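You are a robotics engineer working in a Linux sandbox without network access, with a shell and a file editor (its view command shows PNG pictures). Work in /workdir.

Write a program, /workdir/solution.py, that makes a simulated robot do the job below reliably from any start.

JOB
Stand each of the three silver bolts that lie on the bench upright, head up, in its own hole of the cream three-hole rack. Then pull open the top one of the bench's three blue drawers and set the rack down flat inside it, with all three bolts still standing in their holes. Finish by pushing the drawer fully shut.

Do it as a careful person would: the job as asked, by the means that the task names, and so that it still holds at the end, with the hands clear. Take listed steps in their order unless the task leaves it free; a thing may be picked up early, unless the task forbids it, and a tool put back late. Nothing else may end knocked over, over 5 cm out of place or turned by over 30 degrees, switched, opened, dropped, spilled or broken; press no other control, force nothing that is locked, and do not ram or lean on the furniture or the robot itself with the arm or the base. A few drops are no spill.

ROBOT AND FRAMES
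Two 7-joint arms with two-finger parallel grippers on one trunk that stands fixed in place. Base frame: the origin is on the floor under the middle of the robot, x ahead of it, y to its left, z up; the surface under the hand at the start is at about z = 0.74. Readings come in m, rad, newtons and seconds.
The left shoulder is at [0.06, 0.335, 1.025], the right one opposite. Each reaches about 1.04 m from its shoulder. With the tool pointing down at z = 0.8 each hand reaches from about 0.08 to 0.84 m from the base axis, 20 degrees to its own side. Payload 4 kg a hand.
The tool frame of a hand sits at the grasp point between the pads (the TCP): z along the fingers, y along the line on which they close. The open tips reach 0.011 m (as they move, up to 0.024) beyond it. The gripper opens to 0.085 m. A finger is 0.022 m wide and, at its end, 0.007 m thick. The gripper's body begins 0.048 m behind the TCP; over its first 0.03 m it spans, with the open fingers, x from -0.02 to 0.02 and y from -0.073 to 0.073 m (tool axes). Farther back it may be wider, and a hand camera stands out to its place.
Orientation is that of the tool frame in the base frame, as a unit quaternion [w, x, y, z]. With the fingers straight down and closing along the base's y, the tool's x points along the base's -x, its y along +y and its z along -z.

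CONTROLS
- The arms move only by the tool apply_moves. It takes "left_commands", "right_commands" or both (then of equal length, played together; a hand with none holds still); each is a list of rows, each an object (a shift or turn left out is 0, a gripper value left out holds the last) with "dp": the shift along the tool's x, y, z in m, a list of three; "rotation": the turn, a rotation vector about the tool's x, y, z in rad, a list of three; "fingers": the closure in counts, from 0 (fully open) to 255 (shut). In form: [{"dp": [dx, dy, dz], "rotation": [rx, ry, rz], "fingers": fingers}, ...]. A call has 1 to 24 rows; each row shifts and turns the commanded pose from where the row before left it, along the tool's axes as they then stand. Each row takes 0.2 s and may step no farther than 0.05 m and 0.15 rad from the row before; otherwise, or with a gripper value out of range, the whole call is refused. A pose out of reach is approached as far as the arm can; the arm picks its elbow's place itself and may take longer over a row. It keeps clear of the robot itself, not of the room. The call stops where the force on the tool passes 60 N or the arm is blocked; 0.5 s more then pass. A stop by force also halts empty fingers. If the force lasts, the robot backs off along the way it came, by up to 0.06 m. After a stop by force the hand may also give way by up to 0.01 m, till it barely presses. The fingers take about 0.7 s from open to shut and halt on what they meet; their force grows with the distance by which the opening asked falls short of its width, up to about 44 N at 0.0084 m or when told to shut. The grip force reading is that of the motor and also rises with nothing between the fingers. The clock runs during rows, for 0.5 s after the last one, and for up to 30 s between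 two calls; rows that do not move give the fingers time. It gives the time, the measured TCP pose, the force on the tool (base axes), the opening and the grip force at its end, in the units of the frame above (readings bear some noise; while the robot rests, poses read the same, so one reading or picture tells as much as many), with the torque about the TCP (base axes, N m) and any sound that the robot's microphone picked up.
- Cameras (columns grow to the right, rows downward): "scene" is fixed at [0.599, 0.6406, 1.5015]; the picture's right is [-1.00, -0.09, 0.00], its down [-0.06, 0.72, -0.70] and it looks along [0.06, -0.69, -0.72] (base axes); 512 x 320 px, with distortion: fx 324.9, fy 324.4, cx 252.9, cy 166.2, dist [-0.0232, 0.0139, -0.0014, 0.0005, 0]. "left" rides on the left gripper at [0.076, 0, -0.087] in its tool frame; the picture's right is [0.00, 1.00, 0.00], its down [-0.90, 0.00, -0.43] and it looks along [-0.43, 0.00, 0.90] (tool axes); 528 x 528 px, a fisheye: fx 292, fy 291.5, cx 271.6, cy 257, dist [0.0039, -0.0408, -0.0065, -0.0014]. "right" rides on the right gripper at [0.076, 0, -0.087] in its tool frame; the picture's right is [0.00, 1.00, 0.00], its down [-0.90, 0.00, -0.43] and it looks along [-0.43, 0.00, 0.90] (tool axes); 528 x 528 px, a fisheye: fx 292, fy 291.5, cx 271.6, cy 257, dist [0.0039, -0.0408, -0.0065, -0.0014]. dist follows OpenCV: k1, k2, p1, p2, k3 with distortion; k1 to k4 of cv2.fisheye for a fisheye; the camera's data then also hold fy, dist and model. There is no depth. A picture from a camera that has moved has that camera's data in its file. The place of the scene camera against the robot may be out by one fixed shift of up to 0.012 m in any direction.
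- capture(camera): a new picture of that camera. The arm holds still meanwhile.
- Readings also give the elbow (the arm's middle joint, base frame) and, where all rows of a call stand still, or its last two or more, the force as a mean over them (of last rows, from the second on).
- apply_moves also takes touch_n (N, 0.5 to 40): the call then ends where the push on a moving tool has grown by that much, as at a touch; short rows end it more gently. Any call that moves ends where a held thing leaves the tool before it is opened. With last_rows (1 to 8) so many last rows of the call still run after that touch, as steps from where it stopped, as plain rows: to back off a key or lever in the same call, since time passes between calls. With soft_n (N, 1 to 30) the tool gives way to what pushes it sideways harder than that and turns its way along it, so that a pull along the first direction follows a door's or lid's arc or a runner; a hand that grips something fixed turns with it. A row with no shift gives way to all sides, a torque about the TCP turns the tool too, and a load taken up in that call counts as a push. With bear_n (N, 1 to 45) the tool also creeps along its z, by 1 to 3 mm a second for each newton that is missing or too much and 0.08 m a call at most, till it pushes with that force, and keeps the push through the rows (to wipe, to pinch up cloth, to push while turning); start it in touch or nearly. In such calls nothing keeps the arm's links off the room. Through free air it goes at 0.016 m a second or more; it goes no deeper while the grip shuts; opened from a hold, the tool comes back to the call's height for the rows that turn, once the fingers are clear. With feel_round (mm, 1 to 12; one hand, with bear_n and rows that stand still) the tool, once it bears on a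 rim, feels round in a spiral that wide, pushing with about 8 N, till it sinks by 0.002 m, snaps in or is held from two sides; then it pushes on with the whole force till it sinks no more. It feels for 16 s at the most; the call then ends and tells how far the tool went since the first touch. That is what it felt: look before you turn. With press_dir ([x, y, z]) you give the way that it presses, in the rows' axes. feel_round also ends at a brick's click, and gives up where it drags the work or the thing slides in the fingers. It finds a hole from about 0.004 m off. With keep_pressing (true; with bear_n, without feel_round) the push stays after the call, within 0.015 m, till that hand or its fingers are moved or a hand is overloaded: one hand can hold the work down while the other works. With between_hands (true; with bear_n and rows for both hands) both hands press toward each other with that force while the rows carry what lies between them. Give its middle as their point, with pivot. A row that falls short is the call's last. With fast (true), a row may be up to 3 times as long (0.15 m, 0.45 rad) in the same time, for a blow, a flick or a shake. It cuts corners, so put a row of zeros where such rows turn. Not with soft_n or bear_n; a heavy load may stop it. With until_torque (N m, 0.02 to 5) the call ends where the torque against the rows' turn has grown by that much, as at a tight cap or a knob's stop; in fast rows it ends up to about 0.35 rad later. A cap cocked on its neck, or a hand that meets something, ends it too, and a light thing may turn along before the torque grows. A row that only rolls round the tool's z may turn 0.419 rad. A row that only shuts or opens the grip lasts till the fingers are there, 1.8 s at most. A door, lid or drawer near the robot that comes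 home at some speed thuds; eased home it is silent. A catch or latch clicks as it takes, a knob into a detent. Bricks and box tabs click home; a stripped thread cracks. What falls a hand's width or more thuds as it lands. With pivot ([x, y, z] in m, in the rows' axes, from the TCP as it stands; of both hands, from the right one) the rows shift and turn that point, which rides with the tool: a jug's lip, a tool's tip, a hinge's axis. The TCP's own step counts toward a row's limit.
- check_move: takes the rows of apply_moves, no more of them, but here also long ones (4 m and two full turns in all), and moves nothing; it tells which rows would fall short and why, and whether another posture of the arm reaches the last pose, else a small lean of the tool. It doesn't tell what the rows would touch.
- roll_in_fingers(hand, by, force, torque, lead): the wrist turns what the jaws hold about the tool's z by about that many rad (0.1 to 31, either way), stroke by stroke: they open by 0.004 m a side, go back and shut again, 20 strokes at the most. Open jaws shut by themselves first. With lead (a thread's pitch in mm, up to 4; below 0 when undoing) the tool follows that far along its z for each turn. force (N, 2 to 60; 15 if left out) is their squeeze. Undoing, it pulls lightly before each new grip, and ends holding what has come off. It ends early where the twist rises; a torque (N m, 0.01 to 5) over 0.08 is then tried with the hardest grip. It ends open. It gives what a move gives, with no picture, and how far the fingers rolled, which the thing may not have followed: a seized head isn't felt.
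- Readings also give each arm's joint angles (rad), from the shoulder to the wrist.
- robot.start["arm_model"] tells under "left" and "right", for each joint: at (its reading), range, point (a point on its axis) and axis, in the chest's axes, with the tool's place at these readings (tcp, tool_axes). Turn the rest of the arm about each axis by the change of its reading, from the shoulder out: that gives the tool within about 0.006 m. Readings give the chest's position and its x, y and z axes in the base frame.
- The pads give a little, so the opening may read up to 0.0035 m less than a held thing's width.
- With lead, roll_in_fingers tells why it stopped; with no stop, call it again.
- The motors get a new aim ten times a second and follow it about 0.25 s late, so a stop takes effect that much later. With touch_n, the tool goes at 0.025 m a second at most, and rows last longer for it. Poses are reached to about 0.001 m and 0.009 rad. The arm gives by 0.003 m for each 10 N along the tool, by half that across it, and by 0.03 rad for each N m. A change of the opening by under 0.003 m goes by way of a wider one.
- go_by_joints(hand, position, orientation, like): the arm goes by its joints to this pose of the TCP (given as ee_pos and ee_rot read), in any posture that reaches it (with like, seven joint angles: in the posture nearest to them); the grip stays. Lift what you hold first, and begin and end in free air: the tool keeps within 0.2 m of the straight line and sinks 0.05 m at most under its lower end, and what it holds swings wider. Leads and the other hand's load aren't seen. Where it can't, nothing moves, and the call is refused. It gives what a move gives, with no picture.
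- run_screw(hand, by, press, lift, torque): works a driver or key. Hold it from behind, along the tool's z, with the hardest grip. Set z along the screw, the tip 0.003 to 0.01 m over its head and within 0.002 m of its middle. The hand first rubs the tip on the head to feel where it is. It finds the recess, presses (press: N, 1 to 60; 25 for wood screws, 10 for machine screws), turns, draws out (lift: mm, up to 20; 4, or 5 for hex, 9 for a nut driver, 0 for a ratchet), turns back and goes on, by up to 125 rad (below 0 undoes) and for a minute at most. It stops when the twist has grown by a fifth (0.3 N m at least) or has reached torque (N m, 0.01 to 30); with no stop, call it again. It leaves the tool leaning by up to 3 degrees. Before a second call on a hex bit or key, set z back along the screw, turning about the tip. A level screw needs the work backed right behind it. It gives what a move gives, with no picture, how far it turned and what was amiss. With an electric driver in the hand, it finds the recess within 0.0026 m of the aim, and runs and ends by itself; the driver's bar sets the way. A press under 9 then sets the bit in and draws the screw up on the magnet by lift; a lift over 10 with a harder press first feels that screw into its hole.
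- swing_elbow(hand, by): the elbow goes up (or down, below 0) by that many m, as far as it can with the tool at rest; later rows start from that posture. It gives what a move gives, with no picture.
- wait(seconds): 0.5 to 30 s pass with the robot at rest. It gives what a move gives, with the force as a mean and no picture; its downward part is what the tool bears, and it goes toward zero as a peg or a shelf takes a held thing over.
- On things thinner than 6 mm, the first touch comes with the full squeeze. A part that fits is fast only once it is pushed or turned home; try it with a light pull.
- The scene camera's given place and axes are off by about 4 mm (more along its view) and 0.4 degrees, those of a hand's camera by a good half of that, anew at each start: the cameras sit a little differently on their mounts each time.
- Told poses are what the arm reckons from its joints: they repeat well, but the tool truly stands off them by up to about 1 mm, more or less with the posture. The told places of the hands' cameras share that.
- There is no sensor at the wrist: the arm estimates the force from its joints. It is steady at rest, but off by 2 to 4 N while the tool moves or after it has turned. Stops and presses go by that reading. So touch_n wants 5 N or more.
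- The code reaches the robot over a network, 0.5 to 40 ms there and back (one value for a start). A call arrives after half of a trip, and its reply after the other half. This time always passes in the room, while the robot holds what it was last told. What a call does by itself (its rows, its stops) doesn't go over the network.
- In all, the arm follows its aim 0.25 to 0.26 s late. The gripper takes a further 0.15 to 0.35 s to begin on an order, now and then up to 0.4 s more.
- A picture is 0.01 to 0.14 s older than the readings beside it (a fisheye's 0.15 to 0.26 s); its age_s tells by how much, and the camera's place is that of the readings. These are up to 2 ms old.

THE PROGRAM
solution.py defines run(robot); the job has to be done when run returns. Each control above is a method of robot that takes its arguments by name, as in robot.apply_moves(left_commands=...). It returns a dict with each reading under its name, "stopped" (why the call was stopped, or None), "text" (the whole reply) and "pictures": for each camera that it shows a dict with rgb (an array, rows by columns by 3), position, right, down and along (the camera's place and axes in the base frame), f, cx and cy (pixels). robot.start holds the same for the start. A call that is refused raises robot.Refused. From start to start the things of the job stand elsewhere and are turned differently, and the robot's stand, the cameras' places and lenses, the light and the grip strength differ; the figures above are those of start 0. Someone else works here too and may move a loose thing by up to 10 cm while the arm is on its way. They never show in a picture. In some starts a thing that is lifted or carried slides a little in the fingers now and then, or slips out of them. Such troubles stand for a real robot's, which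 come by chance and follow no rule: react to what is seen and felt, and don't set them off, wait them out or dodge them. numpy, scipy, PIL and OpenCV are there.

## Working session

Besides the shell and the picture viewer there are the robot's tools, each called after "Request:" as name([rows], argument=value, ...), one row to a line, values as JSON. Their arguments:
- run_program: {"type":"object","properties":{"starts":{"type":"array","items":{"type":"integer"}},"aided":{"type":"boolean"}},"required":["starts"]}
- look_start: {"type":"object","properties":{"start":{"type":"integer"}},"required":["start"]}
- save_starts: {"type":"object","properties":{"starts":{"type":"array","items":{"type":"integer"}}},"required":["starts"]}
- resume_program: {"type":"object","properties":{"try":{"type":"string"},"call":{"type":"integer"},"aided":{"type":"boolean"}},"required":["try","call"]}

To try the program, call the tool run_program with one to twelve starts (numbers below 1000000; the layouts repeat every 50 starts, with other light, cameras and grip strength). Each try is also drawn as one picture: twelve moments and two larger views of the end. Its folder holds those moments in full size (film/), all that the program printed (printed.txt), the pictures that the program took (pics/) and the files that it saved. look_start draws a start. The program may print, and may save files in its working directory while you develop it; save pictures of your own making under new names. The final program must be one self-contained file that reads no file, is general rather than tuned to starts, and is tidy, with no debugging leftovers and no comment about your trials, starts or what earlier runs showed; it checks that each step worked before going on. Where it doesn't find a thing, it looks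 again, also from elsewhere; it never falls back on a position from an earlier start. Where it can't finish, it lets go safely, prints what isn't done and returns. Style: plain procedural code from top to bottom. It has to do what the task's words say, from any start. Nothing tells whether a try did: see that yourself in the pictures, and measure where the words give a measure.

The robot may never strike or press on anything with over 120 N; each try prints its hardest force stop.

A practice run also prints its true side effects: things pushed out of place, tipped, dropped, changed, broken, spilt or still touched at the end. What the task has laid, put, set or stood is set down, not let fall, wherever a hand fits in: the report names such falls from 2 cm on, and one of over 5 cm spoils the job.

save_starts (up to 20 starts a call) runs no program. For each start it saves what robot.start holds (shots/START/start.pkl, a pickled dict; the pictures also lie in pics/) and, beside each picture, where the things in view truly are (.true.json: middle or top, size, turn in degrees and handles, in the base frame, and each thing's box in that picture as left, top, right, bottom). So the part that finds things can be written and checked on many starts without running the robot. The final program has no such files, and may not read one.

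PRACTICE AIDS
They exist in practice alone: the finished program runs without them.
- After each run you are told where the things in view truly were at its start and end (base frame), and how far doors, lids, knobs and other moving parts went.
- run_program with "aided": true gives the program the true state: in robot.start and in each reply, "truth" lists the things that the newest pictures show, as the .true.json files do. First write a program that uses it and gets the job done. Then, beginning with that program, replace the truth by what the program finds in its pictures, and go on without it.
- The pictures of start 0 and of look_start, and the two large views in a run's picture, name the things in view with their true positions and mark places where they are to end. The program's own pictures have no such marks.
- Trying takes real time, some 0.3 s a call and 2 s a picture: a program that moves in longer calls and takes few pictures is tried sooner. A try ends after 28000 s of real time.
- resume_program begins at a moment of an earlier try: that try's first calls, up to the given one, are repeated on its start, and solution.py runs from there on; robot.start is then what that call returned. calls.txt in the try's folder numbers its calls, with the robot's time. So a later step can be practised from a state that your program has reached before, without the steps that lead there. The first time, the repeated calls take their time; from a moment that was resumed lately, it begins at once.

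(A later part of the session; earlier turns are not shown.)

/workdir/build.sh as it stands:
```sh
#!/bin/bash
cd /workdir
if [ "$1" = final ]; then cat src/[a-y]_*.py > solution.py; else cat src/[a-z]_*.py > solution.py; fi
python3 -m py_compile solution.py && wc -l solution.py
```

```bash
cd /workdir && sed -n 850,1250p solution.py
```

```text
        except w.robot.Refused:
            continue
        return not w.now["stopped"] and move(w, hand, [poses[0]])
    return False


def travel(w, hand, poses):
    """Bring an empty hand to the first pose, in a posture from which it can follow the others."""
    way = best_route(w, hand, poses, hand_balls(w.now[hand + "_opening"]), obstacles(w), 0.22)
    return bool(way and move(w, hand, way)) or change_posture(w, hand, poses)


def rest_pose(w, hand, aside):
    heading = aside if hand == "left" else -aside
    return np.r_[shoulder(w, hand) + turn(UP * heading) @ (0.48, 0, -0.02), heading, 0.2, 0]


def park(w, hand):
    if hand not in w.parked and travel(w, hand, [rest_pose(w, hand, 0.95)]):
        w.parked.add(hand)


def approach(w, hand, poses, opening):
    """Clear the other arm away and bring this hand, opened as given, to the first of the poses."""
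    park(w, HANDS[hand == "left"])
    w.parked.discard(hand)
    set_fingers(w, hand, opening)
    return travel(w, hand, poses)


def picture(w, camera):
    """A view from a camera, taken once the arms have come to rest."""
    w.now.update(w.robot.wait(seconds=0.6))
    view = make_view(w, camera, w.robot.capture(camera=camera)["pictures"][camera])
    if camera in HANDS and w.mount_quality[camera] < 0.93 and w.now[camera + "_opening"] > WIDE_OPEN - 0.0005:
        calibrate(w, view)
        view = mounted(view, w.mount[camera])
    return view


def viewpoint(w, hand, target, distance, slope, heading):
    """The pose in which a hand's camera sees a point at a slope from straight above, as reach and room allow."""
    boxes, balls, options = obstacles(w), hand_balls(WIDE_OPEN), []
    for off, more, farther in itertools.product(span(1.2, 0.4), span(0.42, 0.07), (0, 0.04, 0.08, 0.16)):
        pose = backed(np.r_[target[:3], heading + off, slope + more, 0], distance + farther) + (0, 0, 0, 0, 0.1, 0)
        pose = shifted(pose, -axes_of(pose) @ w.mount[hand][:3])
        easy = eased(w, hand, pose)
        cost = (0.15 + abs(slope)) * abs(off) + abs(more) + 3 * farther + 10 * np.linalg.norm(easy - pose)
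        options.append((cost + 100 * (clearance(boxes, balls, [easy]) < 0.025), easy))
    return min(options, key=lambda option: option[0])[1]


def look_at(w, hand, target, distance, slope=0.15, heading=None):
    """A view of a point from a hand's camera, with the fingers opened out of the way."""
    heading = outward(w, hand, target) if heading is None else heading
    approach(w, hand, [viewpoint(w, hand, target, distance, slope, heading)], WIDE_OPEN)
    return picture(w, hand)


# ---------------------------------------------------------------- looking around

def search_views(w):
    """Views of the surroundings from one place after another."""
    for heading, hand in itertools.product((0.0, -0.7, 0.7, -1.3, 1.3), HANDS):
        if abs(heading) < 1 or (heading > 0) == (hand == "left"):
            target = shoulder(w, hand) * (1, 1, 0) + turn(UP * heading) @ (0.8, 0, BENCH_Z)
            yield [look_at(w, hand, target, 0.55, 0.75), picture(w, "scene")]


def find_workplace(w):
    """Find the rack and, below it, the top drawer's handle, which fixes the bench's frame."""
    for hand in HANDS:
        calibrate(w, make_view(w, hand, w.now["pictures"][hand]))
    first = [make_view(w, camera, shot) for camera, shot in w.now["pictures"].items()]
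    for views in itertools.chain([first], search_views(w)):
        if w.rack is None:
            w.rack = find_rack(views, (0.6, 0, BENCH_Z), 1.0)
        if w.rack is not None:
            w.bench = spot_drawer(views, w.rack)
        if w.bench is not None:
            w.bench = look_at_handle(w)
        if w.bench is not None:
            return
    raise RuntimeError("the rack was not found" if w.rack is None else "the drawer was not found")


def look_at_handle(w):
    """The place of the top handle, from in front of it, or None."""
    handle = to_base(w.bench, (-w.pulled, 0, HANDLE_Z))
    hand = hands_by_distance(w, handle)[0]
    for distance, slope in ((0.3, 0.8), (0.38, 0.7)):
        view = look_at(w, hand, handle, distance, slope, w.bench[3])
        place = fit_drawer(view, np.r_[handle[:2], 0, w.bench[3]])
        if place is not None:
            return place
    return None


def empty_holes(w):
    return [hole for hole in range(3) if not w.filled[hole]]


def ground_under(w, point):
    """The height of what a thing would rest on at a point: the bench or, in front of it, the open drawer."""
    return DRAWER_FLOOR if depth(w, point[:3]) < BENCH_EDGE and w.pulled > 0.1 else BENCH_Z


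def see_rack(w, view, half=0.25):
    """Update the rack's place from a view; tells whether it shows the rack standing flat."""
    for level in sorted((BENCH_Z, DRAWER_FLOOR), key=lambda level: abs(level - w.rack[2]))[:1 + (w.pulled > 0.1)]:
        guess = np.r_[w.rack[:2], level, w.rack[3]]
        fit = fit_rack(view, guess, empty_holes(w))
        place = fit[0] if fit and fit[1] > 0.8 else find_rack([view], guess, half, empty_holes(w))
        if place is not None and ground_under(w, place) == level:
            w.rack = np.r_[place[:3], w.rack[3] + wrap(place[3] - w.rack[3], np.pi)]
            return True
    return False


def inspect_rack(w):
    """Look at the rack to learn where it is and which holes have a bolt; look again after a surprise.

    Returns the last view that showed it.
    """
    hand = min(HANDS, key=lambda hand: stretch(w, hand, w.rack) + 0.25 * (hand in w.parked))
    seen, unsure = None, [0, 1, 2]
    for distance in (0.25, 0.3, 0.45, 0.25):
        view = look_at(w, hand, hole_tops(w.rack)[unsure].mean(axis=0) - UP * BOSS_TOP, distance)
        if see_rack(w, view, 0.4):
            seen, found = view, standing_bolts(view, w.rack)
            unsure = [hole for hole in unsure if found[hole] != w.filled[hole]]
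            for hole in unsure:
                w.filled[hole] = w.filled[hole] if found[hole] is None else found[hole]
        else:
            see_rack(w, picture(w, "scene"), 0.6)
        if not unsure:
            break
        hand = hands_by_distance(w, w.rack)[0]
    if seen is None:
        raise RuntimeError("the rack is no longer to be seen standing flat")
    return seen


def count_near(place, others):
    return sum(np.linalg.norm(place[:2] - other[:2]) < 0.013 for other in others)


def survey_bolts(w, view):
    """Find the bolts that lie about: in the given view, where they last lay, then twice along the bench.

    If none is seen for sure, the likeliest of the doubtful ones is taken.
    """
    stations = [bolt[:3] for bolt in w.bolts]
    for x, first in ((0.16, -0.75), (0.11, -0.625)):
        stations += sorted((to_base(w.bench, (x, y, BENCH_Z)) for y in np.arange(first, 0.6, 0.25)),
                           key=lambda point: np.linalg.norm(point[:2]) + np.linalg.norm(point - w.rack[:3]))
    w.bolts, doubtful = [], []
    while True:
        for match, bolt in find_bolts(w, view, view.eye, 0.33, 0.65):
            match -= 0.15 * count_near(bolt, w.not_bolts)
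            if count_near(bolt, w.corrected):
                bolt = w.corrected[0]
            if 0.3 < match < 0.85:
                doubtful.append((match, bolt))
            elif match >= 0.85 and not count_near(bolt, w.bolts):
                w.bolts.append(bolt)
        stations = [point for point in stations
                    if min(stretch(w, hand, point) for hand in HANDS) < 1.06 and not count_near(point, w.bolts)]
        if len(w.bolts) >= len(empty_holes(w)) or not stations:
            break
        point = stations.pop(0)
        view = look_at(w, hands_by_distance(w, point)[0], point, 0.3)
    if doubtful and not w.bolts:
        w.bolts = [max(doubtful, key=lambda entry: entry[0])[1]]
    if not w.bolts:
        raise RuntimeError("no bolt was found within reach")


# ---------------------------------------------------------------- picking up and setting down

def grip_pose(point, heading, pitch, lowest, width):
    """The pose whose axis passes through a point while the fingers, shut to a width, come down to a height."""
    pose = np.r_[point, heading, pitch, 0]
    height = lowest + tip_reach(width) * np.cos(pitch) + 0.011 * abs(np.sin(pitch))
    return backed(pose, (height - point[2]) / np.cos(pitch))


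def placed(place, shape):
    """Balls given in a thing's frame, in the base frame."""
    return np.c_[to_base(place, shape[:, :3]), shape[:, 3]]


def load_balls(place, shape, grip):
    """Balls given in a thing's frame, as they ride in the frame of the tool that grips it."""
    return np.c_[(to_base(place, shape[:, :3]) - grip[:3]) @ axes_of(grip), shape[:, 3]]


def carried_to(grip, place, new_place):
    """The pose of a hand that gripped a thing at one place when the thing stands at another."""
    return np.r_[to_base(new_place, to_local(place, grip[:3])), grip[3] + new_place[3] - place[3], grip[4:]]


def take(w, hand, grip, width):
    """Come down on a thing and grip it. If that fails, let go and rise again."""
    opening, above = w.now[hand + "_opening"], hand_pose(w, hand)
    if move_exactly(w, hand, shifted(grip, UP * max(above[2] - grip[2] - 0.03, 0.025))):
        for _ in range(2):
            if not is_at(w, hand, grip, 0.002):
                move(w, hand, [grip], touch_n=7)
        if is_at(w, hand, grip, 0.003):
            set_fingers(w, hand, 0)
            if holds(w, hand, width):
                return True
    set_fingers(w, hand, opening)
    move(w, hand, [shifted(hand_pose(w, hand), UP * (above[2] - hand_pose(w, hand)[2]))])
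    return False


def set_down(w, hand, pose, opening, rise):
    """Lower what the hand holds until it rests, near a pose below the hand; then let go and rise."""
    move(w, hand, [shifted(pose, UP * min(0.02, hand_pose(w, hand)[2] - pose[2]))], 0.025)
    for force in (7, 10, 14):
        if hand_pose(w, hand)[2] > pose[2] + 0.001:
            move(w, hand, [shifted(pose, -0.004 * UP)], 0.004, touch_n=force)
    set_fingers(w, hand, opening)
    move(w, hand, [shifted(hand_pose(w, hand), UP * rise)], 0.03)


def plan_transfer(w, place, shape, grips, targets, rise):
    """Choose among grips (hand, pose, opening) and the places that targets(hand, pose) offers.

    Returns the hand, its grip, the opening, the new place and the hand's whole way, or None.
    """
    boxes = obstacles(w, place)
    for hand, grip, opening in grips:
        if fresh_start(w, hand, [shifted(grip, UP * rise), grip]) is None:
            continue
        fingers, load, trials = hand_balls(opening), load_balls(place, shape, grip), 0
        for target in targets(hand, grip):
            drop = carried_to(grip, place, target)
            lifted, over, away = shifted(grip, UP * 0.03), shifted(drop, UP * 0.03), shifted(drop, UP * rise)
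            if (not in_reach(w, hand, drop, away) or clearance(boxes, fingers, [drop]) < 0.0005
                    or clearance(boxes, fingers[fingers[:, 2] < -0.04], [drop, away]) < 0.012):
                continue
            for way in routes(w, hand, lifted, over, np.vstack([fingers, load]), boxes):
                poses = [shifted(grip, UP * rise), grip, *way, drop, away]
                if fresh_start(w, hand, poses) is not None:
                    return hand, grip, opening, target, poses
            trials += 1
            if trials == 4:
                break
    return None


def carry(w, hand, place, shape, target, opening, rise):
    """Carry a thing just gripped to a new place, level all the way.

    Returns where it was left: at the target, back at its place, or under the spot where it slipped out.
    """
    grip, width = hand_pose(w, hand), w.now[hand + "_opening"]
    balls = np.vstack([hand_balls(opening), load_balls(place, shape, grip)])
    lifted = move(w, hand, [shifted(grip, UP * 0.03)], 0.015)
    for goal in (target, place) if lifted else (place,):
        drop = carried_to(grip, place, goal)
        if lifted and holds(w, hand, width):
            way = best_route(w, hand, [shifted(drop, UP * 0.03), drop], balls, obstacles(w, place), 0.02)
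            if not (way and move(w, hand, way, 0.03)) and holds(w, hand, width):
                continue
        if holds(w, hand, width):
            set_down(w, hand, drop, opening, rise)
            return goal
        now = hand_pose(w, hand)
        set_fingers(w, hand, opening)
        move(w, hand, [shifted(now, UP * 0.05)])
        return np.r_[now[:2], ground_under(w, now), place[3] + now[3] - grip[3], place[4:]]
    raise RuntimeError("the arm got stuck while carrying")


def things_on_bench(w, without):
    boxes = obstacles(w, without)
    return boxes[boxes[:, 2] > BENCH_Z]


def free_places(w, place, shape, yaws, margin):
    """Places on the front strip of the bench where a thing would lie clear of all else."""
    boxes = things_on_bench(w, place)
    middle = to_local(w.bench, place[:3])[1]
    for x, y, yaw in itertools.product(np.arange(0.09, 0.25, 0.025), middle + span(0.5, 0.05), yaws):
        spot = np.r_[to_base(w.bench, (x, y, place[2])), yaw]
        balls = placed(spot, shape)
        if (abs(y) < 0.5 and depth(w, balls[:, :3]).min() > BENCH_EDGE + 0.015
                and gap_to(boxes, balls) > margin):
            yield spot


# ---------------------------------------------------------------- the rack

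def rack_shape():
    plate = grid(span(0.12, 0.02), span(0.04, 0.02), 0.005).reshape(-1, 3)
    return np.vstack([np.c_[plate, np.full(len(plate), 0.005)], [(x, 0, 0.045, 0.022) for x in HOLES_X]])


def rack_grips(w, steepest, hole=1):
    """Grips on one of the rack's bosses, the most upright first."""
    boxes = np.vstack([obstacles(w, w.rack, 0.045), *rack_blocks(w)])
    boss = to_base(w.rack, (HOLES_X[hole], 0, 0.025))
    for pitch in np.arange(0.0, steepest, 0.13):
        for off, hand in itertools.product((0, 0.35, -0.35, 0.7, -0.7, 1.1, -1.1), hands_by_distance(w, boss)):
            grip = grip_pose(boss, outward(w, hand, boss) + off, pitch, w.rack[2] + 0.011, BOSS_WIDTH)
            above = shifted(grip, UP * RACK_RISE)
            if (in_reach(w, hand, grip, above)
                    and clearance(boxes, hand_balls(RACK_OPENING), path_through([above, grip], 0.02)) > 0.002):
                yield hand, grip, RACK_OPENING


def grip_rack(w, hand, poses):
    """Grip the rack at the second of the poses, unless a last look on the way shows that it has been moved."""
    planned, (above, grip) = w.rack, poses[:2]
    near = shifted(above, turn(UP * grip[3]) @ (-0.1 * np.sin(grip[4]) ** 2, 0, 0))
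    for look in (near, backed(near, 0.07), above):
        if approach(w, hand, [look, *poses], RACK_OPENING) and see_rack(w, picture(w, hand)):
            return (np.linalg.norm(w.rack[:3] - planned[:3]) < 0.012 and abs(w.rack[3] - planned[3]) < 0.1
                    and move(w, hand, [carried_to(above, planned, w.rack)])
                    and take(w, hand, carried_to(grip, planned, w.rack), BOSS_WIDTH))
    return False


def lift_rack(w, targets):
    """Try to carry the rack to one of the places that targets(hand, grip) offers. Tells whether there is a way."""
    grips = (choice for choice in rack_grips(w, 0.95) if leverage(w, *choice[:2]) < w.lift_reach)
    plan = plan_transfer(w, w.rack, rack_shape(), grips, targets, RACK_RISE)
    if plan is None:
        return False
    hand, grip, opening, target, poses = plan
    if grip_rack(w, hand, poses):
        place = carry(w, hand, w.rack, rack_shape(), target, opening, RACK_RISE)
        if place is w.rack:
            w.lift_reach = max(leverage(w, hand, grip) - 0.02, EASY_REACH)
        w.rack, w.rack_slipped = place, place is not target and place is not w.rack
    return True


def slides(w, spots, hole):
    """Ways to slide the rack by a boss to one of the spots, as (hand, spot, poses)."""
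    boxes, shape = things_on_bench(w, w.rack), rack_shape()
    grips = list(itertools.islice(rack_grips(w, 1.35, hole), 20))
    room = min(gap_to(boxes, placed(w.rack, shape)) - 0.002, 0.01)
    for spot in spots:
        places = np.linspace(w.rack, spot, 15)
        if all(gap_to(boxes, placed(place, shape)) > room for place in places):
            for hand, grip, opening in grips:
                way = [carried_to(grip, w.rack, place) for place in places]
                poses = [shifted(grip, UP * RACK_RISE), *way, shifted(way[-1], UP * RACK_RISE)]
                if clearance(boxes, hand_balls(opening), way) > 0.002 and fresh_start(w, hand, poses) is not None:
                    yield hand, spot, poses


def slide_rack(w, spots):
    """Try to slide the rack to one of some spots, by whichever boss is in reach. Tells whether there is a way."""
    choice = next((slide for hole in (1, 0, 2) for slide in slides(w, spots, hole)), None)
    if choice is None:
        return False
    hand, spot, poses = choice
    if grip_rack(w, hand, poses):
        grip = hand_pose(w, hand)
        move(w, hand, [carried_to(grip, w.rack, place) for place in np.linspace(w.rack, spot, 15)[1:]], 0.012)
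        set_fingers(w, hand, RACK_OPENING)
        move(w, hand, [shifted(hand_pose(w, hand), UP * RACK_RISE)], 0.03)
        w.rack = spot
    return True


def shift_rack(w, workers):
    """Move the rack to a new place that is handy for a hand and clear of the bolts. Tells whether there is a way."""
    def strain(spot):
        return min(abs(max(stretch(w, worker, top) for top in hole_tops(spot)) - 0.78) for worker in workers)

    def cost(spot):
        crowding = sum(max(0.16 - np.linalg.norm(hole_tops(spot) - bolt[:3], axis=1).min(), 0) for bolt in w.bolts)
        return (5 * strain(spot) ** 2 + 0.4 * crowding
                + 0.2 * np.linalg.norm(spot[:2] - w.rack[:2]) + 0.03 * abs(spot[3] - w.rack[3]))

    w.awkward_places.append(w.rack)
    spots = [spot for spot in free_places(w, w.rack, rack_shape(), w.rack[3] + span(1.6, 0.4), 0.04)
             if strain(spot) < max(strain(w.rack) - 0.03, 0.08)
             and all(np.linalg.norm((spot - old) * (1, 1, 0, 0.07)) > 0.04 for old in w.awkward_places)]
    spots.sort(key=cost)
    return slide_rack(w, spots[:300]) or lift_rack(w, lambda hand, grip: spots[:40])


# ---------------------------------------------------------------- the bolts

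def bolt_shape():
    return np.array([(x, 0, 0, 0.0055) for x in (-0.024, -0.012, 0, 0.012)] + [(0.023, 0, 0, 0.0085)])


def bolt_grip(bolt, x, heading, pitch, width=SHANK_WIDTH):
    """The grip on a lying bolt at a point of its axis, with the finger tips just off the ground."""
    point = to_base(bolt, (x, 0, x * bolt[4]))
    return grip_pose(point, heading, pitch, point[2] - 0.0052 - 0.07 * x, width)
```

```bash
cd /workdir && sed -n 1250,1620p solution.py
```

```text
def shank_grips(w, hand, bolt, boxes):
    """Grips under a bolt's head, with the camera on the head's side, that are in reach and have room."""
    for opening, pitch in itertools.product((0.032, 0.02), (-0.19, -0.1, -0.29, -0.39)):
        grip = bolt_grip(bolt, 0.005, bolt[3], pitch)
        if (abs(bolt[4] - 0.07) < 0.02 and in_reach(w, hand, grip, shifted(grip, UP * BOLT_RISE))
                and clearance(boxes, hand_balls(opening), [grip]) > 0.001):
            yield grip, opening


def bolt_in_hand(bolt, grip):
    """A lying bolt as (x, z, pitch) in the gripping hand: its tip, and the pitch that stands it upright."""
    tip = (to_base(bolt, (-BOLT_HALF, 0, -BOLT_HALF * bolt[4])) - grip[:3]) @ axes_of(grip)
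    return np.array([tip[0], tip[2], np.pi / 2 + grip[4] - bolt[4]])


def held_balls(held, opening):
    """The hand's balls together with those of the bolt that it holds."""
    lengths, radii = bolt_shape()[:, 0] + BOLT_HALF, bolt_shape()[:, 3]
    bolt = np.c_[held[0] + lengths * np.sin(held[2]), 0 * lengths, held[1] - lengths * np.cos(held[2]), radii]
    return np.vstack([hand_balls(opening), bolt])


def tip_at(point, heading, pitch, held):
    """The pose that brings a held bolt's tip to a point."""
    pose = np.r_[point, heading, pitch, 0]
    return shifted(pose, -axes_of(pose) @ (held[0], 0, held[1]))


def insertion_poses(w, hole, heading, held):
    """The poses to look at a hole, to hold the tip just over it, to sink the bolt in, to draw back and to rise."""
    top, back = hole_tops(w.rack)[hole], turn(UP * heading) @ (-1, 0, 0)
    touch = tip_at(top, heading, held[2], held)
    lowest = touch[2] - tip_reach(SHANK_WIDTH) * abs(np.cos(held[2])) - 0.011 * np.sin(held[2])
    sunk = shifted(touch, -UP * min(lowest - top[2] - 0.003, BOSS_TOP - PLATE[2] - 0.002))
    return [tip_at(top + 0.1 * back + 0.03 * UP, heading, 0.8, held), shifted(touch, 0.006 * UP), sunk,
            shifted(sunk, 0.022 * back), shifted(sunk, 0.022 * back + 0.045 * UP)]


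def insertions(w, hand, hole, held):
    """Poses with which a hand has reach and room to stand a held bolt in a hole, those over the bench first."""
    boxes, balls, straight = obstacles(w), hand_balls(RELEASE_OPENING), outward(w, hand, hole_tops(w.rack)[hole])
    options = [insertion_poses(w, hole, straight + off, held) for off in span(1.4, 0.2)]
    options.sort(key=lambda poses: abs(poses[0][3] - straight) + 30 * max(0.08 - depth(w, poses[0][:3]), 0))
    for poses in options:
        if (in_reach(w, hand, *poses) and leverage(w, hand, poses[1]) < STEADY_REACH
                and clearance(boxes, balls, poses) > 0.001
                and clearance(boxes, balls[balls[:, 2] < -0.04], poses) > 0.004
                and clearance(boxes, held_balls(held, SHANK_WIDTH), path_through(poses[:2], 0.01)) > 0.003):
            yield poses


def next_hole(w, hand):
    """The farthest empty hole, so that no standing bolt comes to be under the hand."""
    return max(empty_holes(w), key=lambda hole: np.linalg.norm(hole_tops(w.rack)[hole] - shoulder(w, hand)))


def grip_bolt(w, hand, bolt, poses, opening, width):
    """Grip a bolt at the second of the poses, if a close look shows it lying as was thought."""
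    grip, planned = poses[1], bolt.copy()
    for distance, slope in ((0.19, np.clip(grip[4], 0, 0.55) - 0.1), (0.24, 0.15)):
        look = viewpoint(w, hand, bolt, distance, slope, grip[3])
        if not (approach(w, hand, [look, *poses], opening) or travel(w, hand, [look])):
            return False
        seen = [other for _, other in find_bolts(w, picture(w, hand), bolt, 0.06, 0.78) if count_near(other, [bolt])]
        if seen:
            break
    else:
        w.not_bolts.append(planned)
        return False
    bolt[:] = min(seen, key=lambda other: np.linalg.norm(other[:2] - planned[:2]))
    grip = carried_to(grip, planned, bolt)
    if abs(wrap(bolt[3] - planned[3])) > 0.2 or clearance(obstacles(w, bolt), hand_balls(opening), [grip]) < 0:
        w.corrected = [bolt]
        return False
    w.corrected = []
    if travel(w, hand, [shifted(grip, UP * BOLT_RISE), grip, *poses[2:]]) and take(w, hand, grip, width):
        return True
    w.not_bolts.append(bolt.copy())
    return False


def go_to_hole(w, hand, hole, held):
    """Carry a held bolt, low over the bench if the arm allows, to where it faces a hole. Gives the poses there."""
    options = list(insertions(w, hand, hole, held))
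    for inland, poses in itertools.product((True, False), options):
        way = best_route(w, hand, poses, held_balls(held, SHANK_WIDTH), obstacles(w), 0.15, inland)
        if way:
            return poses if move(w, hand, way, 0.03) else None
    for poses in options:
        if fresh_start(w, hand, poses) is not None:
            return poses if change_posture(w, hand, poses) else None
    return None


def sink_bolt(w, hand, over, sunk, *away):
    """Lower a held bolt into its hole and let go. Where the tip meets the rim, feel for the hole close by."""
    if not move(w, hand, [shifted(over, UP * 0.02)]):
        return False
    for x, y in ((0, 0), (-1, 0), (1, 0), (-2, 0), (0, 1), (0, -1), (-1, 1), (-1, -1), (-3, 0)):
        shift = turn(UP * over[3]) @ (x, y, 0) * 0.003
        if not (move_exactly(w, hand, shifted(over, shift)) and holds(w, hand, SHANK_WIDTH)):
            break
        move(w, hand, [shifted(sunk, shift)], 0.002, touch_n=6)
        if hand_pose(w, hand)[2] < sunk[2] + 0.006:
            set_fingers(w, hand, RELEASE_OPENING)
            move(w, hand, [shifted(pose, shift) for pose in away], 0.008)
            return True
    move(w, hand, [shifted(hand_pose(w, hand), UP * 0.025)], 0.02)
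    return False


def stand_bolt(w, hand, bolt, grip, opening):
    """Pick a bolt up by its shank, turn it upright and stand it in the next hole, or else lay it back."""
    if not grip_bolt(w, hand, bolt, [shifted(grip, UP * BOLT_RISE), grip], opening, SHANK_WIDTH):
        return
    grip = hand_pose(w, hand)
    held, hole = bolt_in_hand(bolt, grip), next_hole(w, hand)
    w.bolts = [other for other in w.bolts if other is not bolt]
    move(w, hand, [shifted(grip, UP * 0.03)], 0.02)
    for _ in range(4):
        planned = holds(w, hand, SHANK_WIDTH) and go_to_hole(w, hand, hole, held)
        if not planned:
            continue
        if not see_rack(w, picture(w, hand)):
            see_rack(w, picture(w, "scene"), 0.4)
            continue
        _, *poses = insertion_poses(w, hole, planned[1][3], held)
        slack = slack_along(w, hand, w.now[hand + "_joint angles"], [hand_pose(w, hand), *poses], 0)
        if slack > 0 and np.linalg.norm(poses[0] - planned[1]) < 0.012 and sink_bolt(w, hand, *poses):
            w.filled[hole] = True
            return
    if holds(w, hand, SHANK_WIDTH):
        poses = [shifted(grip, UP * 0.04), grip]
        way = best_route(w, hand, poses, held_balls(held, SHANK_WIDTH), obstacles(w), 0.05)
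        if way and move(w, hand, way, 0.03) or holds(w, hand, SHANK_WIDTH) and change_posture(w, hand, poses):
            set_down(w, hand, grip, opening, BOLT_RISE)
    if holds(w, hand, SHANK_WIDTH):
        raise RuntimeError("the arm got stuck with a bolt")
    w.bolts.insert(0, lying(w, hand_pose(w, hand), bolt[3]))


def fetch_bolt(w, bolt, leeway):
    """Lay a bolt that cannot be taken by its shank as it lies somewhere better. Tells whether there is a way."""
    boxes = obstacles(w, bolt, leeway)

    def grips():
        for x, skew, pitch, quarter, hand in itertools.product(
                (0, 0.007, -0.01, -0.02), (0, 0.2, -0.2, 0.4, -0.4), np.arange(0, 1.05, 0.17), (0, 2, 1, 3),
                hands_by_distance(w, bolt)):
            width, opening = (2 * BOLT_HALF, 0.078) if quarter % 2 else (SHANK_WIDTH, 0.024 + 0.03 * abs(skew))
            grip = bolt_grip(bolt, x, bolt[3] + quarter * np.pi / 2 + skew, pitch, width)
            grip = shifted(grip, turn(UP * grip[3]) @ (0.006 * np.sin(pitch), 0, 0))
            if (not (quarter % 2 and (x or abs(skew) > 0.3)) and in_reach(w, hand, grip)
                    and clearance(boxes, hand_balls(opening), [grip]) > 0.001):
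                yield hand, grip, opening

    def targets(hand, grip):
        spots = sorted(free_places(w, bolt, bolt_shape(), [w.bench[3]], 0.06),
                       key=lambda spot: abs(stretch(w, hand, spot) - 0.58) + 0.3 * np.linalg.norm(spot[:2] - bolt[:2]))
        spots = [lying(w, spot, bolt[3] + outward(w, hand, spot) + off - grip[3])
                 for spot, off in itertools.product(spots[:20], (0, 0.5, -0.5, 1.0, -1.0))]
        return ([spot for spot in spots if any(next(shank_grips(w, either, spot, boxes), None) for either in HANDS)]
                or [spot for spot in spots if stretch(w, hand, spot) < stretch(w, hand, bolt) - 0.05])

    plan = plan_transfer(w, bolt, bolt_shape(), grips(), targets, BOLT_RISE)
    if plan is None:
        return False
    hand, grip, opening, target, poses = plan
    if grip_bolt(w, hand, bolt, poses, opening, 2 * BOLT_HALF if opening > 2 * BOLT_HALF else SHANK_WIDTH):
        bolt[:] = carry(w, hand, bolt, bolt_shape(), target, opening, BOLT_RISE)
    return True


def work_on_a_bolt(w):
    """Do the next thing that brings a bolt nearer to its hole."""
    pairs = sorted(itertools.product(HANDS, w.bolts), key=lambda pair: stretch(w, *pair) + stretch(w, pair[0], w.rack))
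    able = set()
    for hand, bolt in pairs:
        for grip, opening in shank_grips(w, hand, bolt, obstacles(w, bolt, 0.045)):
            if fresh_start(w, hand, [shifted(grip, UP * BOLT_RISE), grip]) is not None:
                able.add(hand)
                options = insertions(w, hand, next_hole(w, hand), bolt_in_hand(bolt, grip))
                if any(fresh_start(w, hand, poses) is not None for poses in options):
                    stand_bolt(w, hand, bolt, grip, opening)
                    return
    nearest_first = sorted(w.bolts, key=lambda bolt: np.linalg.norm(bolt[:2] - w.rack[:2]))
    fetches = (fetch_bolt(w, bolt, leeway) for leeway in (0.045, 0.06, 0.08) for bolt in nearest_first)
    crowded = np.linalg.norm(nearest_first[0][:2] - w.rack[:2]) < 0.3
    if not (able and shift_rack(w, able) or any(fetches) or crowded and shift_rack(w, HANDS)):
        w.not_bolts += w.bolts


def fill_rack(w):
    """Stand bolts in the rack until a look at it shows one in each hole."""
    for _ in range(20):
        view = inspect_rack(w)
        if all(w.filled):
            w.bolts = []
            return
        survey_bolts(w, view)
        work_on_a_bolt(w)
    raise RuntimeError("the bolts would not go into their holes")


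# ---------------------------------------------------------------- the drawer

def note_pull(w, pulled):
    """Note how far the drawer stands out; the rack goes along if it is inside."""
    if w.rack[2] < BENCH_Z:
        w.rack = shifted(w.rack, inward(w) * (w.pulled - pulled))
    w.pulled = pulled


def handle_grips(w, goal):
    """Hands and poses (before, at the handle, at its goal, after, above) to slide the drawer to a goal."""
    handle, shift = to_base(w.bench, (-w.pulled, 0, HANDLE_Z)), inward(w) * (w.pulled - goal)
    later = SimpleNamespace(**vars(w))
    note_pull(later, goal)
    here, there, balls = obstacles(w), obstacles(later), hand_balls(HANDLE_OPENING)
    body = balls[balls[:, 2] < -0.02]
    swings, leans = (0, 0.3, -0.3, 0.55, -0.55, 0.8, -0.8), (0.9, 0.75, 1.05, 1.2, 0.6)
    for swing, lean, hand, side in itertools.product(swings, leans, hands_by_distance(w, handle), (1, -1)):
        square = np.r_[handle, w.bench[3] + side * np.pi / 2, 0, -side * lean]
        grip = backed(pose_of(handle, axes_of(square) @ turn([0, swing, 0])), 0.006)
        after = backed(shifted(grip, shift), 0.045)
        poses = [backed(grip, 0.045), grip, shifted(grip, shift), after, shifted(after, UP * 0.06)]
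        if (min(clearance(here, balls, poses[:2]), clearance(there, balls, poses[2:])) > 0.003
                and min(clearance(here, body, poses[:2]), clearance(there, body, poses[2:])) > 0.008
                and fresh_start(w, hand, poses) is not None):
            yield hand, poses


def slide_drawer(w, stops, attempt):
    """Try to slide the drawer to the first stop in reach, by another grip each attempt. Tells if there is a way."""
    for stop in stops:
        choices = list(itertools.islice(handle_grips(w, stop), attempt + 1))
        if choices:
            break
    else:
        return False
    hand, poses = choices[-1]
    if not approach(w, hand, poses, HANDLE_OPENING):
        return True
    move(w, hand, [poses[1]], touch_n=9)
    if is_at(w, hand, poses[1]):
        set_fingers(w, hand, 0)
    if holds(w, hand, HANDLE_WIDTH):
        start, distance = hand_pose(w, hand), w.pulled - max(stop, min(w.pulled, 0.012))
        if move(w, hand, [shifted(start, inward(w) * distance)], 0.018) and stop == 0:
            move(w, hand, [shifted(hand_pose(w, hand), inward(w) * 0.0235)], 0.001, touch_n=14)
        note_pull(w, w.pulled - (hand_pose(w, hand) - start)[:3] @ inward(w))
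    held = holds(w, hand, HANDLE_WIDTH)
    set_fingers(w, hand, HANDLE_OPENING)
    move(w, hand, [backed(hand_pose(w, hand), 0.045)], 0.02)
    if stop == 0 or not held:
        check_drawer(w)
    return True


def check_drawer(w):
    """Look at the handle to learn how far the drawer stands out."""
    handle = look_at_handle(w)
    if handle is not None and abs(depth(w, handle[:3]) + max(w.pulled, 0)) > 0.005:
        note_pull(w, -depth(w, handle[:3]))


def open_drawer(w):
    for attempt in range(6):
        if not slide_drawer(w, np.arange(FULL_PULL, w.pulled + 0.015, -0.03), attempt):
            break
    if w.pulled < LEAST_PULL:
        raise RuntimeError("the drawer would not open")


def shut_drawer(w):
    for attempt in range(6):
        slide_drawer(w, np.arange(0, w.pulled, 0.05), attempt)
        if w.pulled < 0.002:
            return
    raise RuntimeError("the drawer would not shut")


def drawer_places(w):
    """Places for the rack in the open part of the drawer, the roomiest first."""
    near, far = FRONT_BACK - w.pulled, BENCH_EDGE
    xs, places = (near + far) / 2 + span(0.05, 0.025), []
    for x, y, yaw in itertools.product(xs, span(0.06, 0.03), span(np.pi, np.pi / 12)[1:]):
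        corners = to_base(np.r_[x, y, 0, yaw], grid((-PLATE[0], PLATE[0]), (-PLATE[1], PLATE[1]), 0)).reshape(4, 3)
        room = min(corners[:, 0].min() - near, far - corners[:, 0].max(), DRAWER_HALF - np.abs(corners[:, 1]).max())
        if room > 0.028:
            places.append((room - 0.1 * abs(y), np.r_[to_base(w.bench, (x, y, DRAWER_FLOOR)), w.bench[3] + yaw]))
    return [place for _, place in sorted(places, key=lambda entry: -entry[0])]


def stow_rack(w):
    """Set the rack down in the open drawer and see that its bolts still stand."""
    places = drawer_places(w)

    def targets(hand, grip):
        return [place for place in places
                if abs(wrap(grip[3] + place[3] - w.rack[3] - outward(w, hand, place))) < 1.6]

    for _ in range(8):
        liftable = lift_rack(w, targets)
        if not liftable and w.rack[2] == BENCH_Z and not shift_rack(w, HANDS):
            w.lift_reach += 0.02
        fill_rack(w)
        if w.rack[2] == DRAWER_FLOOR and not (w.rack_slipped and liftable):
            return
    raise RuntimeError("the rack could not be carried to the drawer")


# ---------------------------------------------------------------- the job

def let_go(w):
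    """Set down whatever a hand still holds, as gently as can be, and take both hands away."""
    for hand in HANDS:
        if w.now[hand + "_finger_force"] > 5 and w.now[hand + "_opening"] > 0.004:
            now = hand_pose(w, hand)
            move(w, hand, [shifted(now, UP * (DRAWER_FLOOR - now[2]))], touch_n=7)
            set_fingers(w, hand, min(w.now[hand + "_opening"] + 0.02, WIDE_OPEN))
            move(w, hand, [backed(hand_pose(w, hand), 0.06)])
    for hand in HANDS:
        park(w, hand)


def first_knowledge(robot):
    """All that the program knows, as it stands at the start. The other functions get it as w."""
    start = robot.start
    return SimpleNamespace(
        robot=robot,
        now=dict(start),                          # the newest readings
        chest=np.array(start["chest position"]),
        arm={hand: {key: np.array(value) for key, value in start["arm_model"][hand].items()} for hand in HANDS},
        mount={},                                 # how each hand's camera sits, and how sure that is
        mount_quality=dict.fromkeys(HANDS, 0.5),
        parked=set(),                             # the hands that are out of the way
        lift_reach=LIFT_REACH,                    # how far out an arm is trusted to lift the rack
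        bench=None,                               # the place of the top handle when the drawer is shut
        pulled=0.0,                               # how far the drawer stands out
        rack=None,
        rack_slipped=False,
        awkward_places=[],                        # where the rack has proved hard to work on
        filled=[False] * 3,                       # which holes have a bolt
        bolts=[],                                 # the bolts that lie about
        corrected=[],                             # the bolt, if any, whose place a close look has just put right
        not_bolts=[])                             # places where no bolt was to be had


def run(robot):
    w = first_knowledge(robot)
    to_do = ["stand the bolts in the rack", "open the top drawer", "set the rack in the drawer", "shut the drawer"]
    try:
        find_workplace(w)
        fill_rack(w)
        print("Done:", to_do.pop(0))
        open_drawer(w)
        print("Done:", to_do.pop(0))
        stow_rack(w)
        print("Done:", to_do.pop(0))
        shut_drawer(w)
        print("Done:", to_do.pop(0))
    except (RuntimeError, ValueError, cv2.error, robot.Refused) as trouble:
        print(f"Stopped: {trouble}. Not done: {'; '.join(to_do)}.")
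    let_go(w)
```

```bash
cd /workdir && sed -i 's/\btrials\b/misses/g' src/[a-y]_*.py && grep -n "misses" src/*.py && ./build.sh final && python3 -m pyflakes solution.py 2>/dev/null; awk 'length>120' solution.py | wc -l; grep -n "open(\|imwrite\|pickle\|truth" solution.py
```

```text
src/h_task.py:181:        fingers, load, misses = hand_balls(opening), load_balls(place, shape, grip), 0
src/h_task.py:192:            misses += 1
src/h_task.py:193:            if misses == 4:
1616 solution.py
0
```

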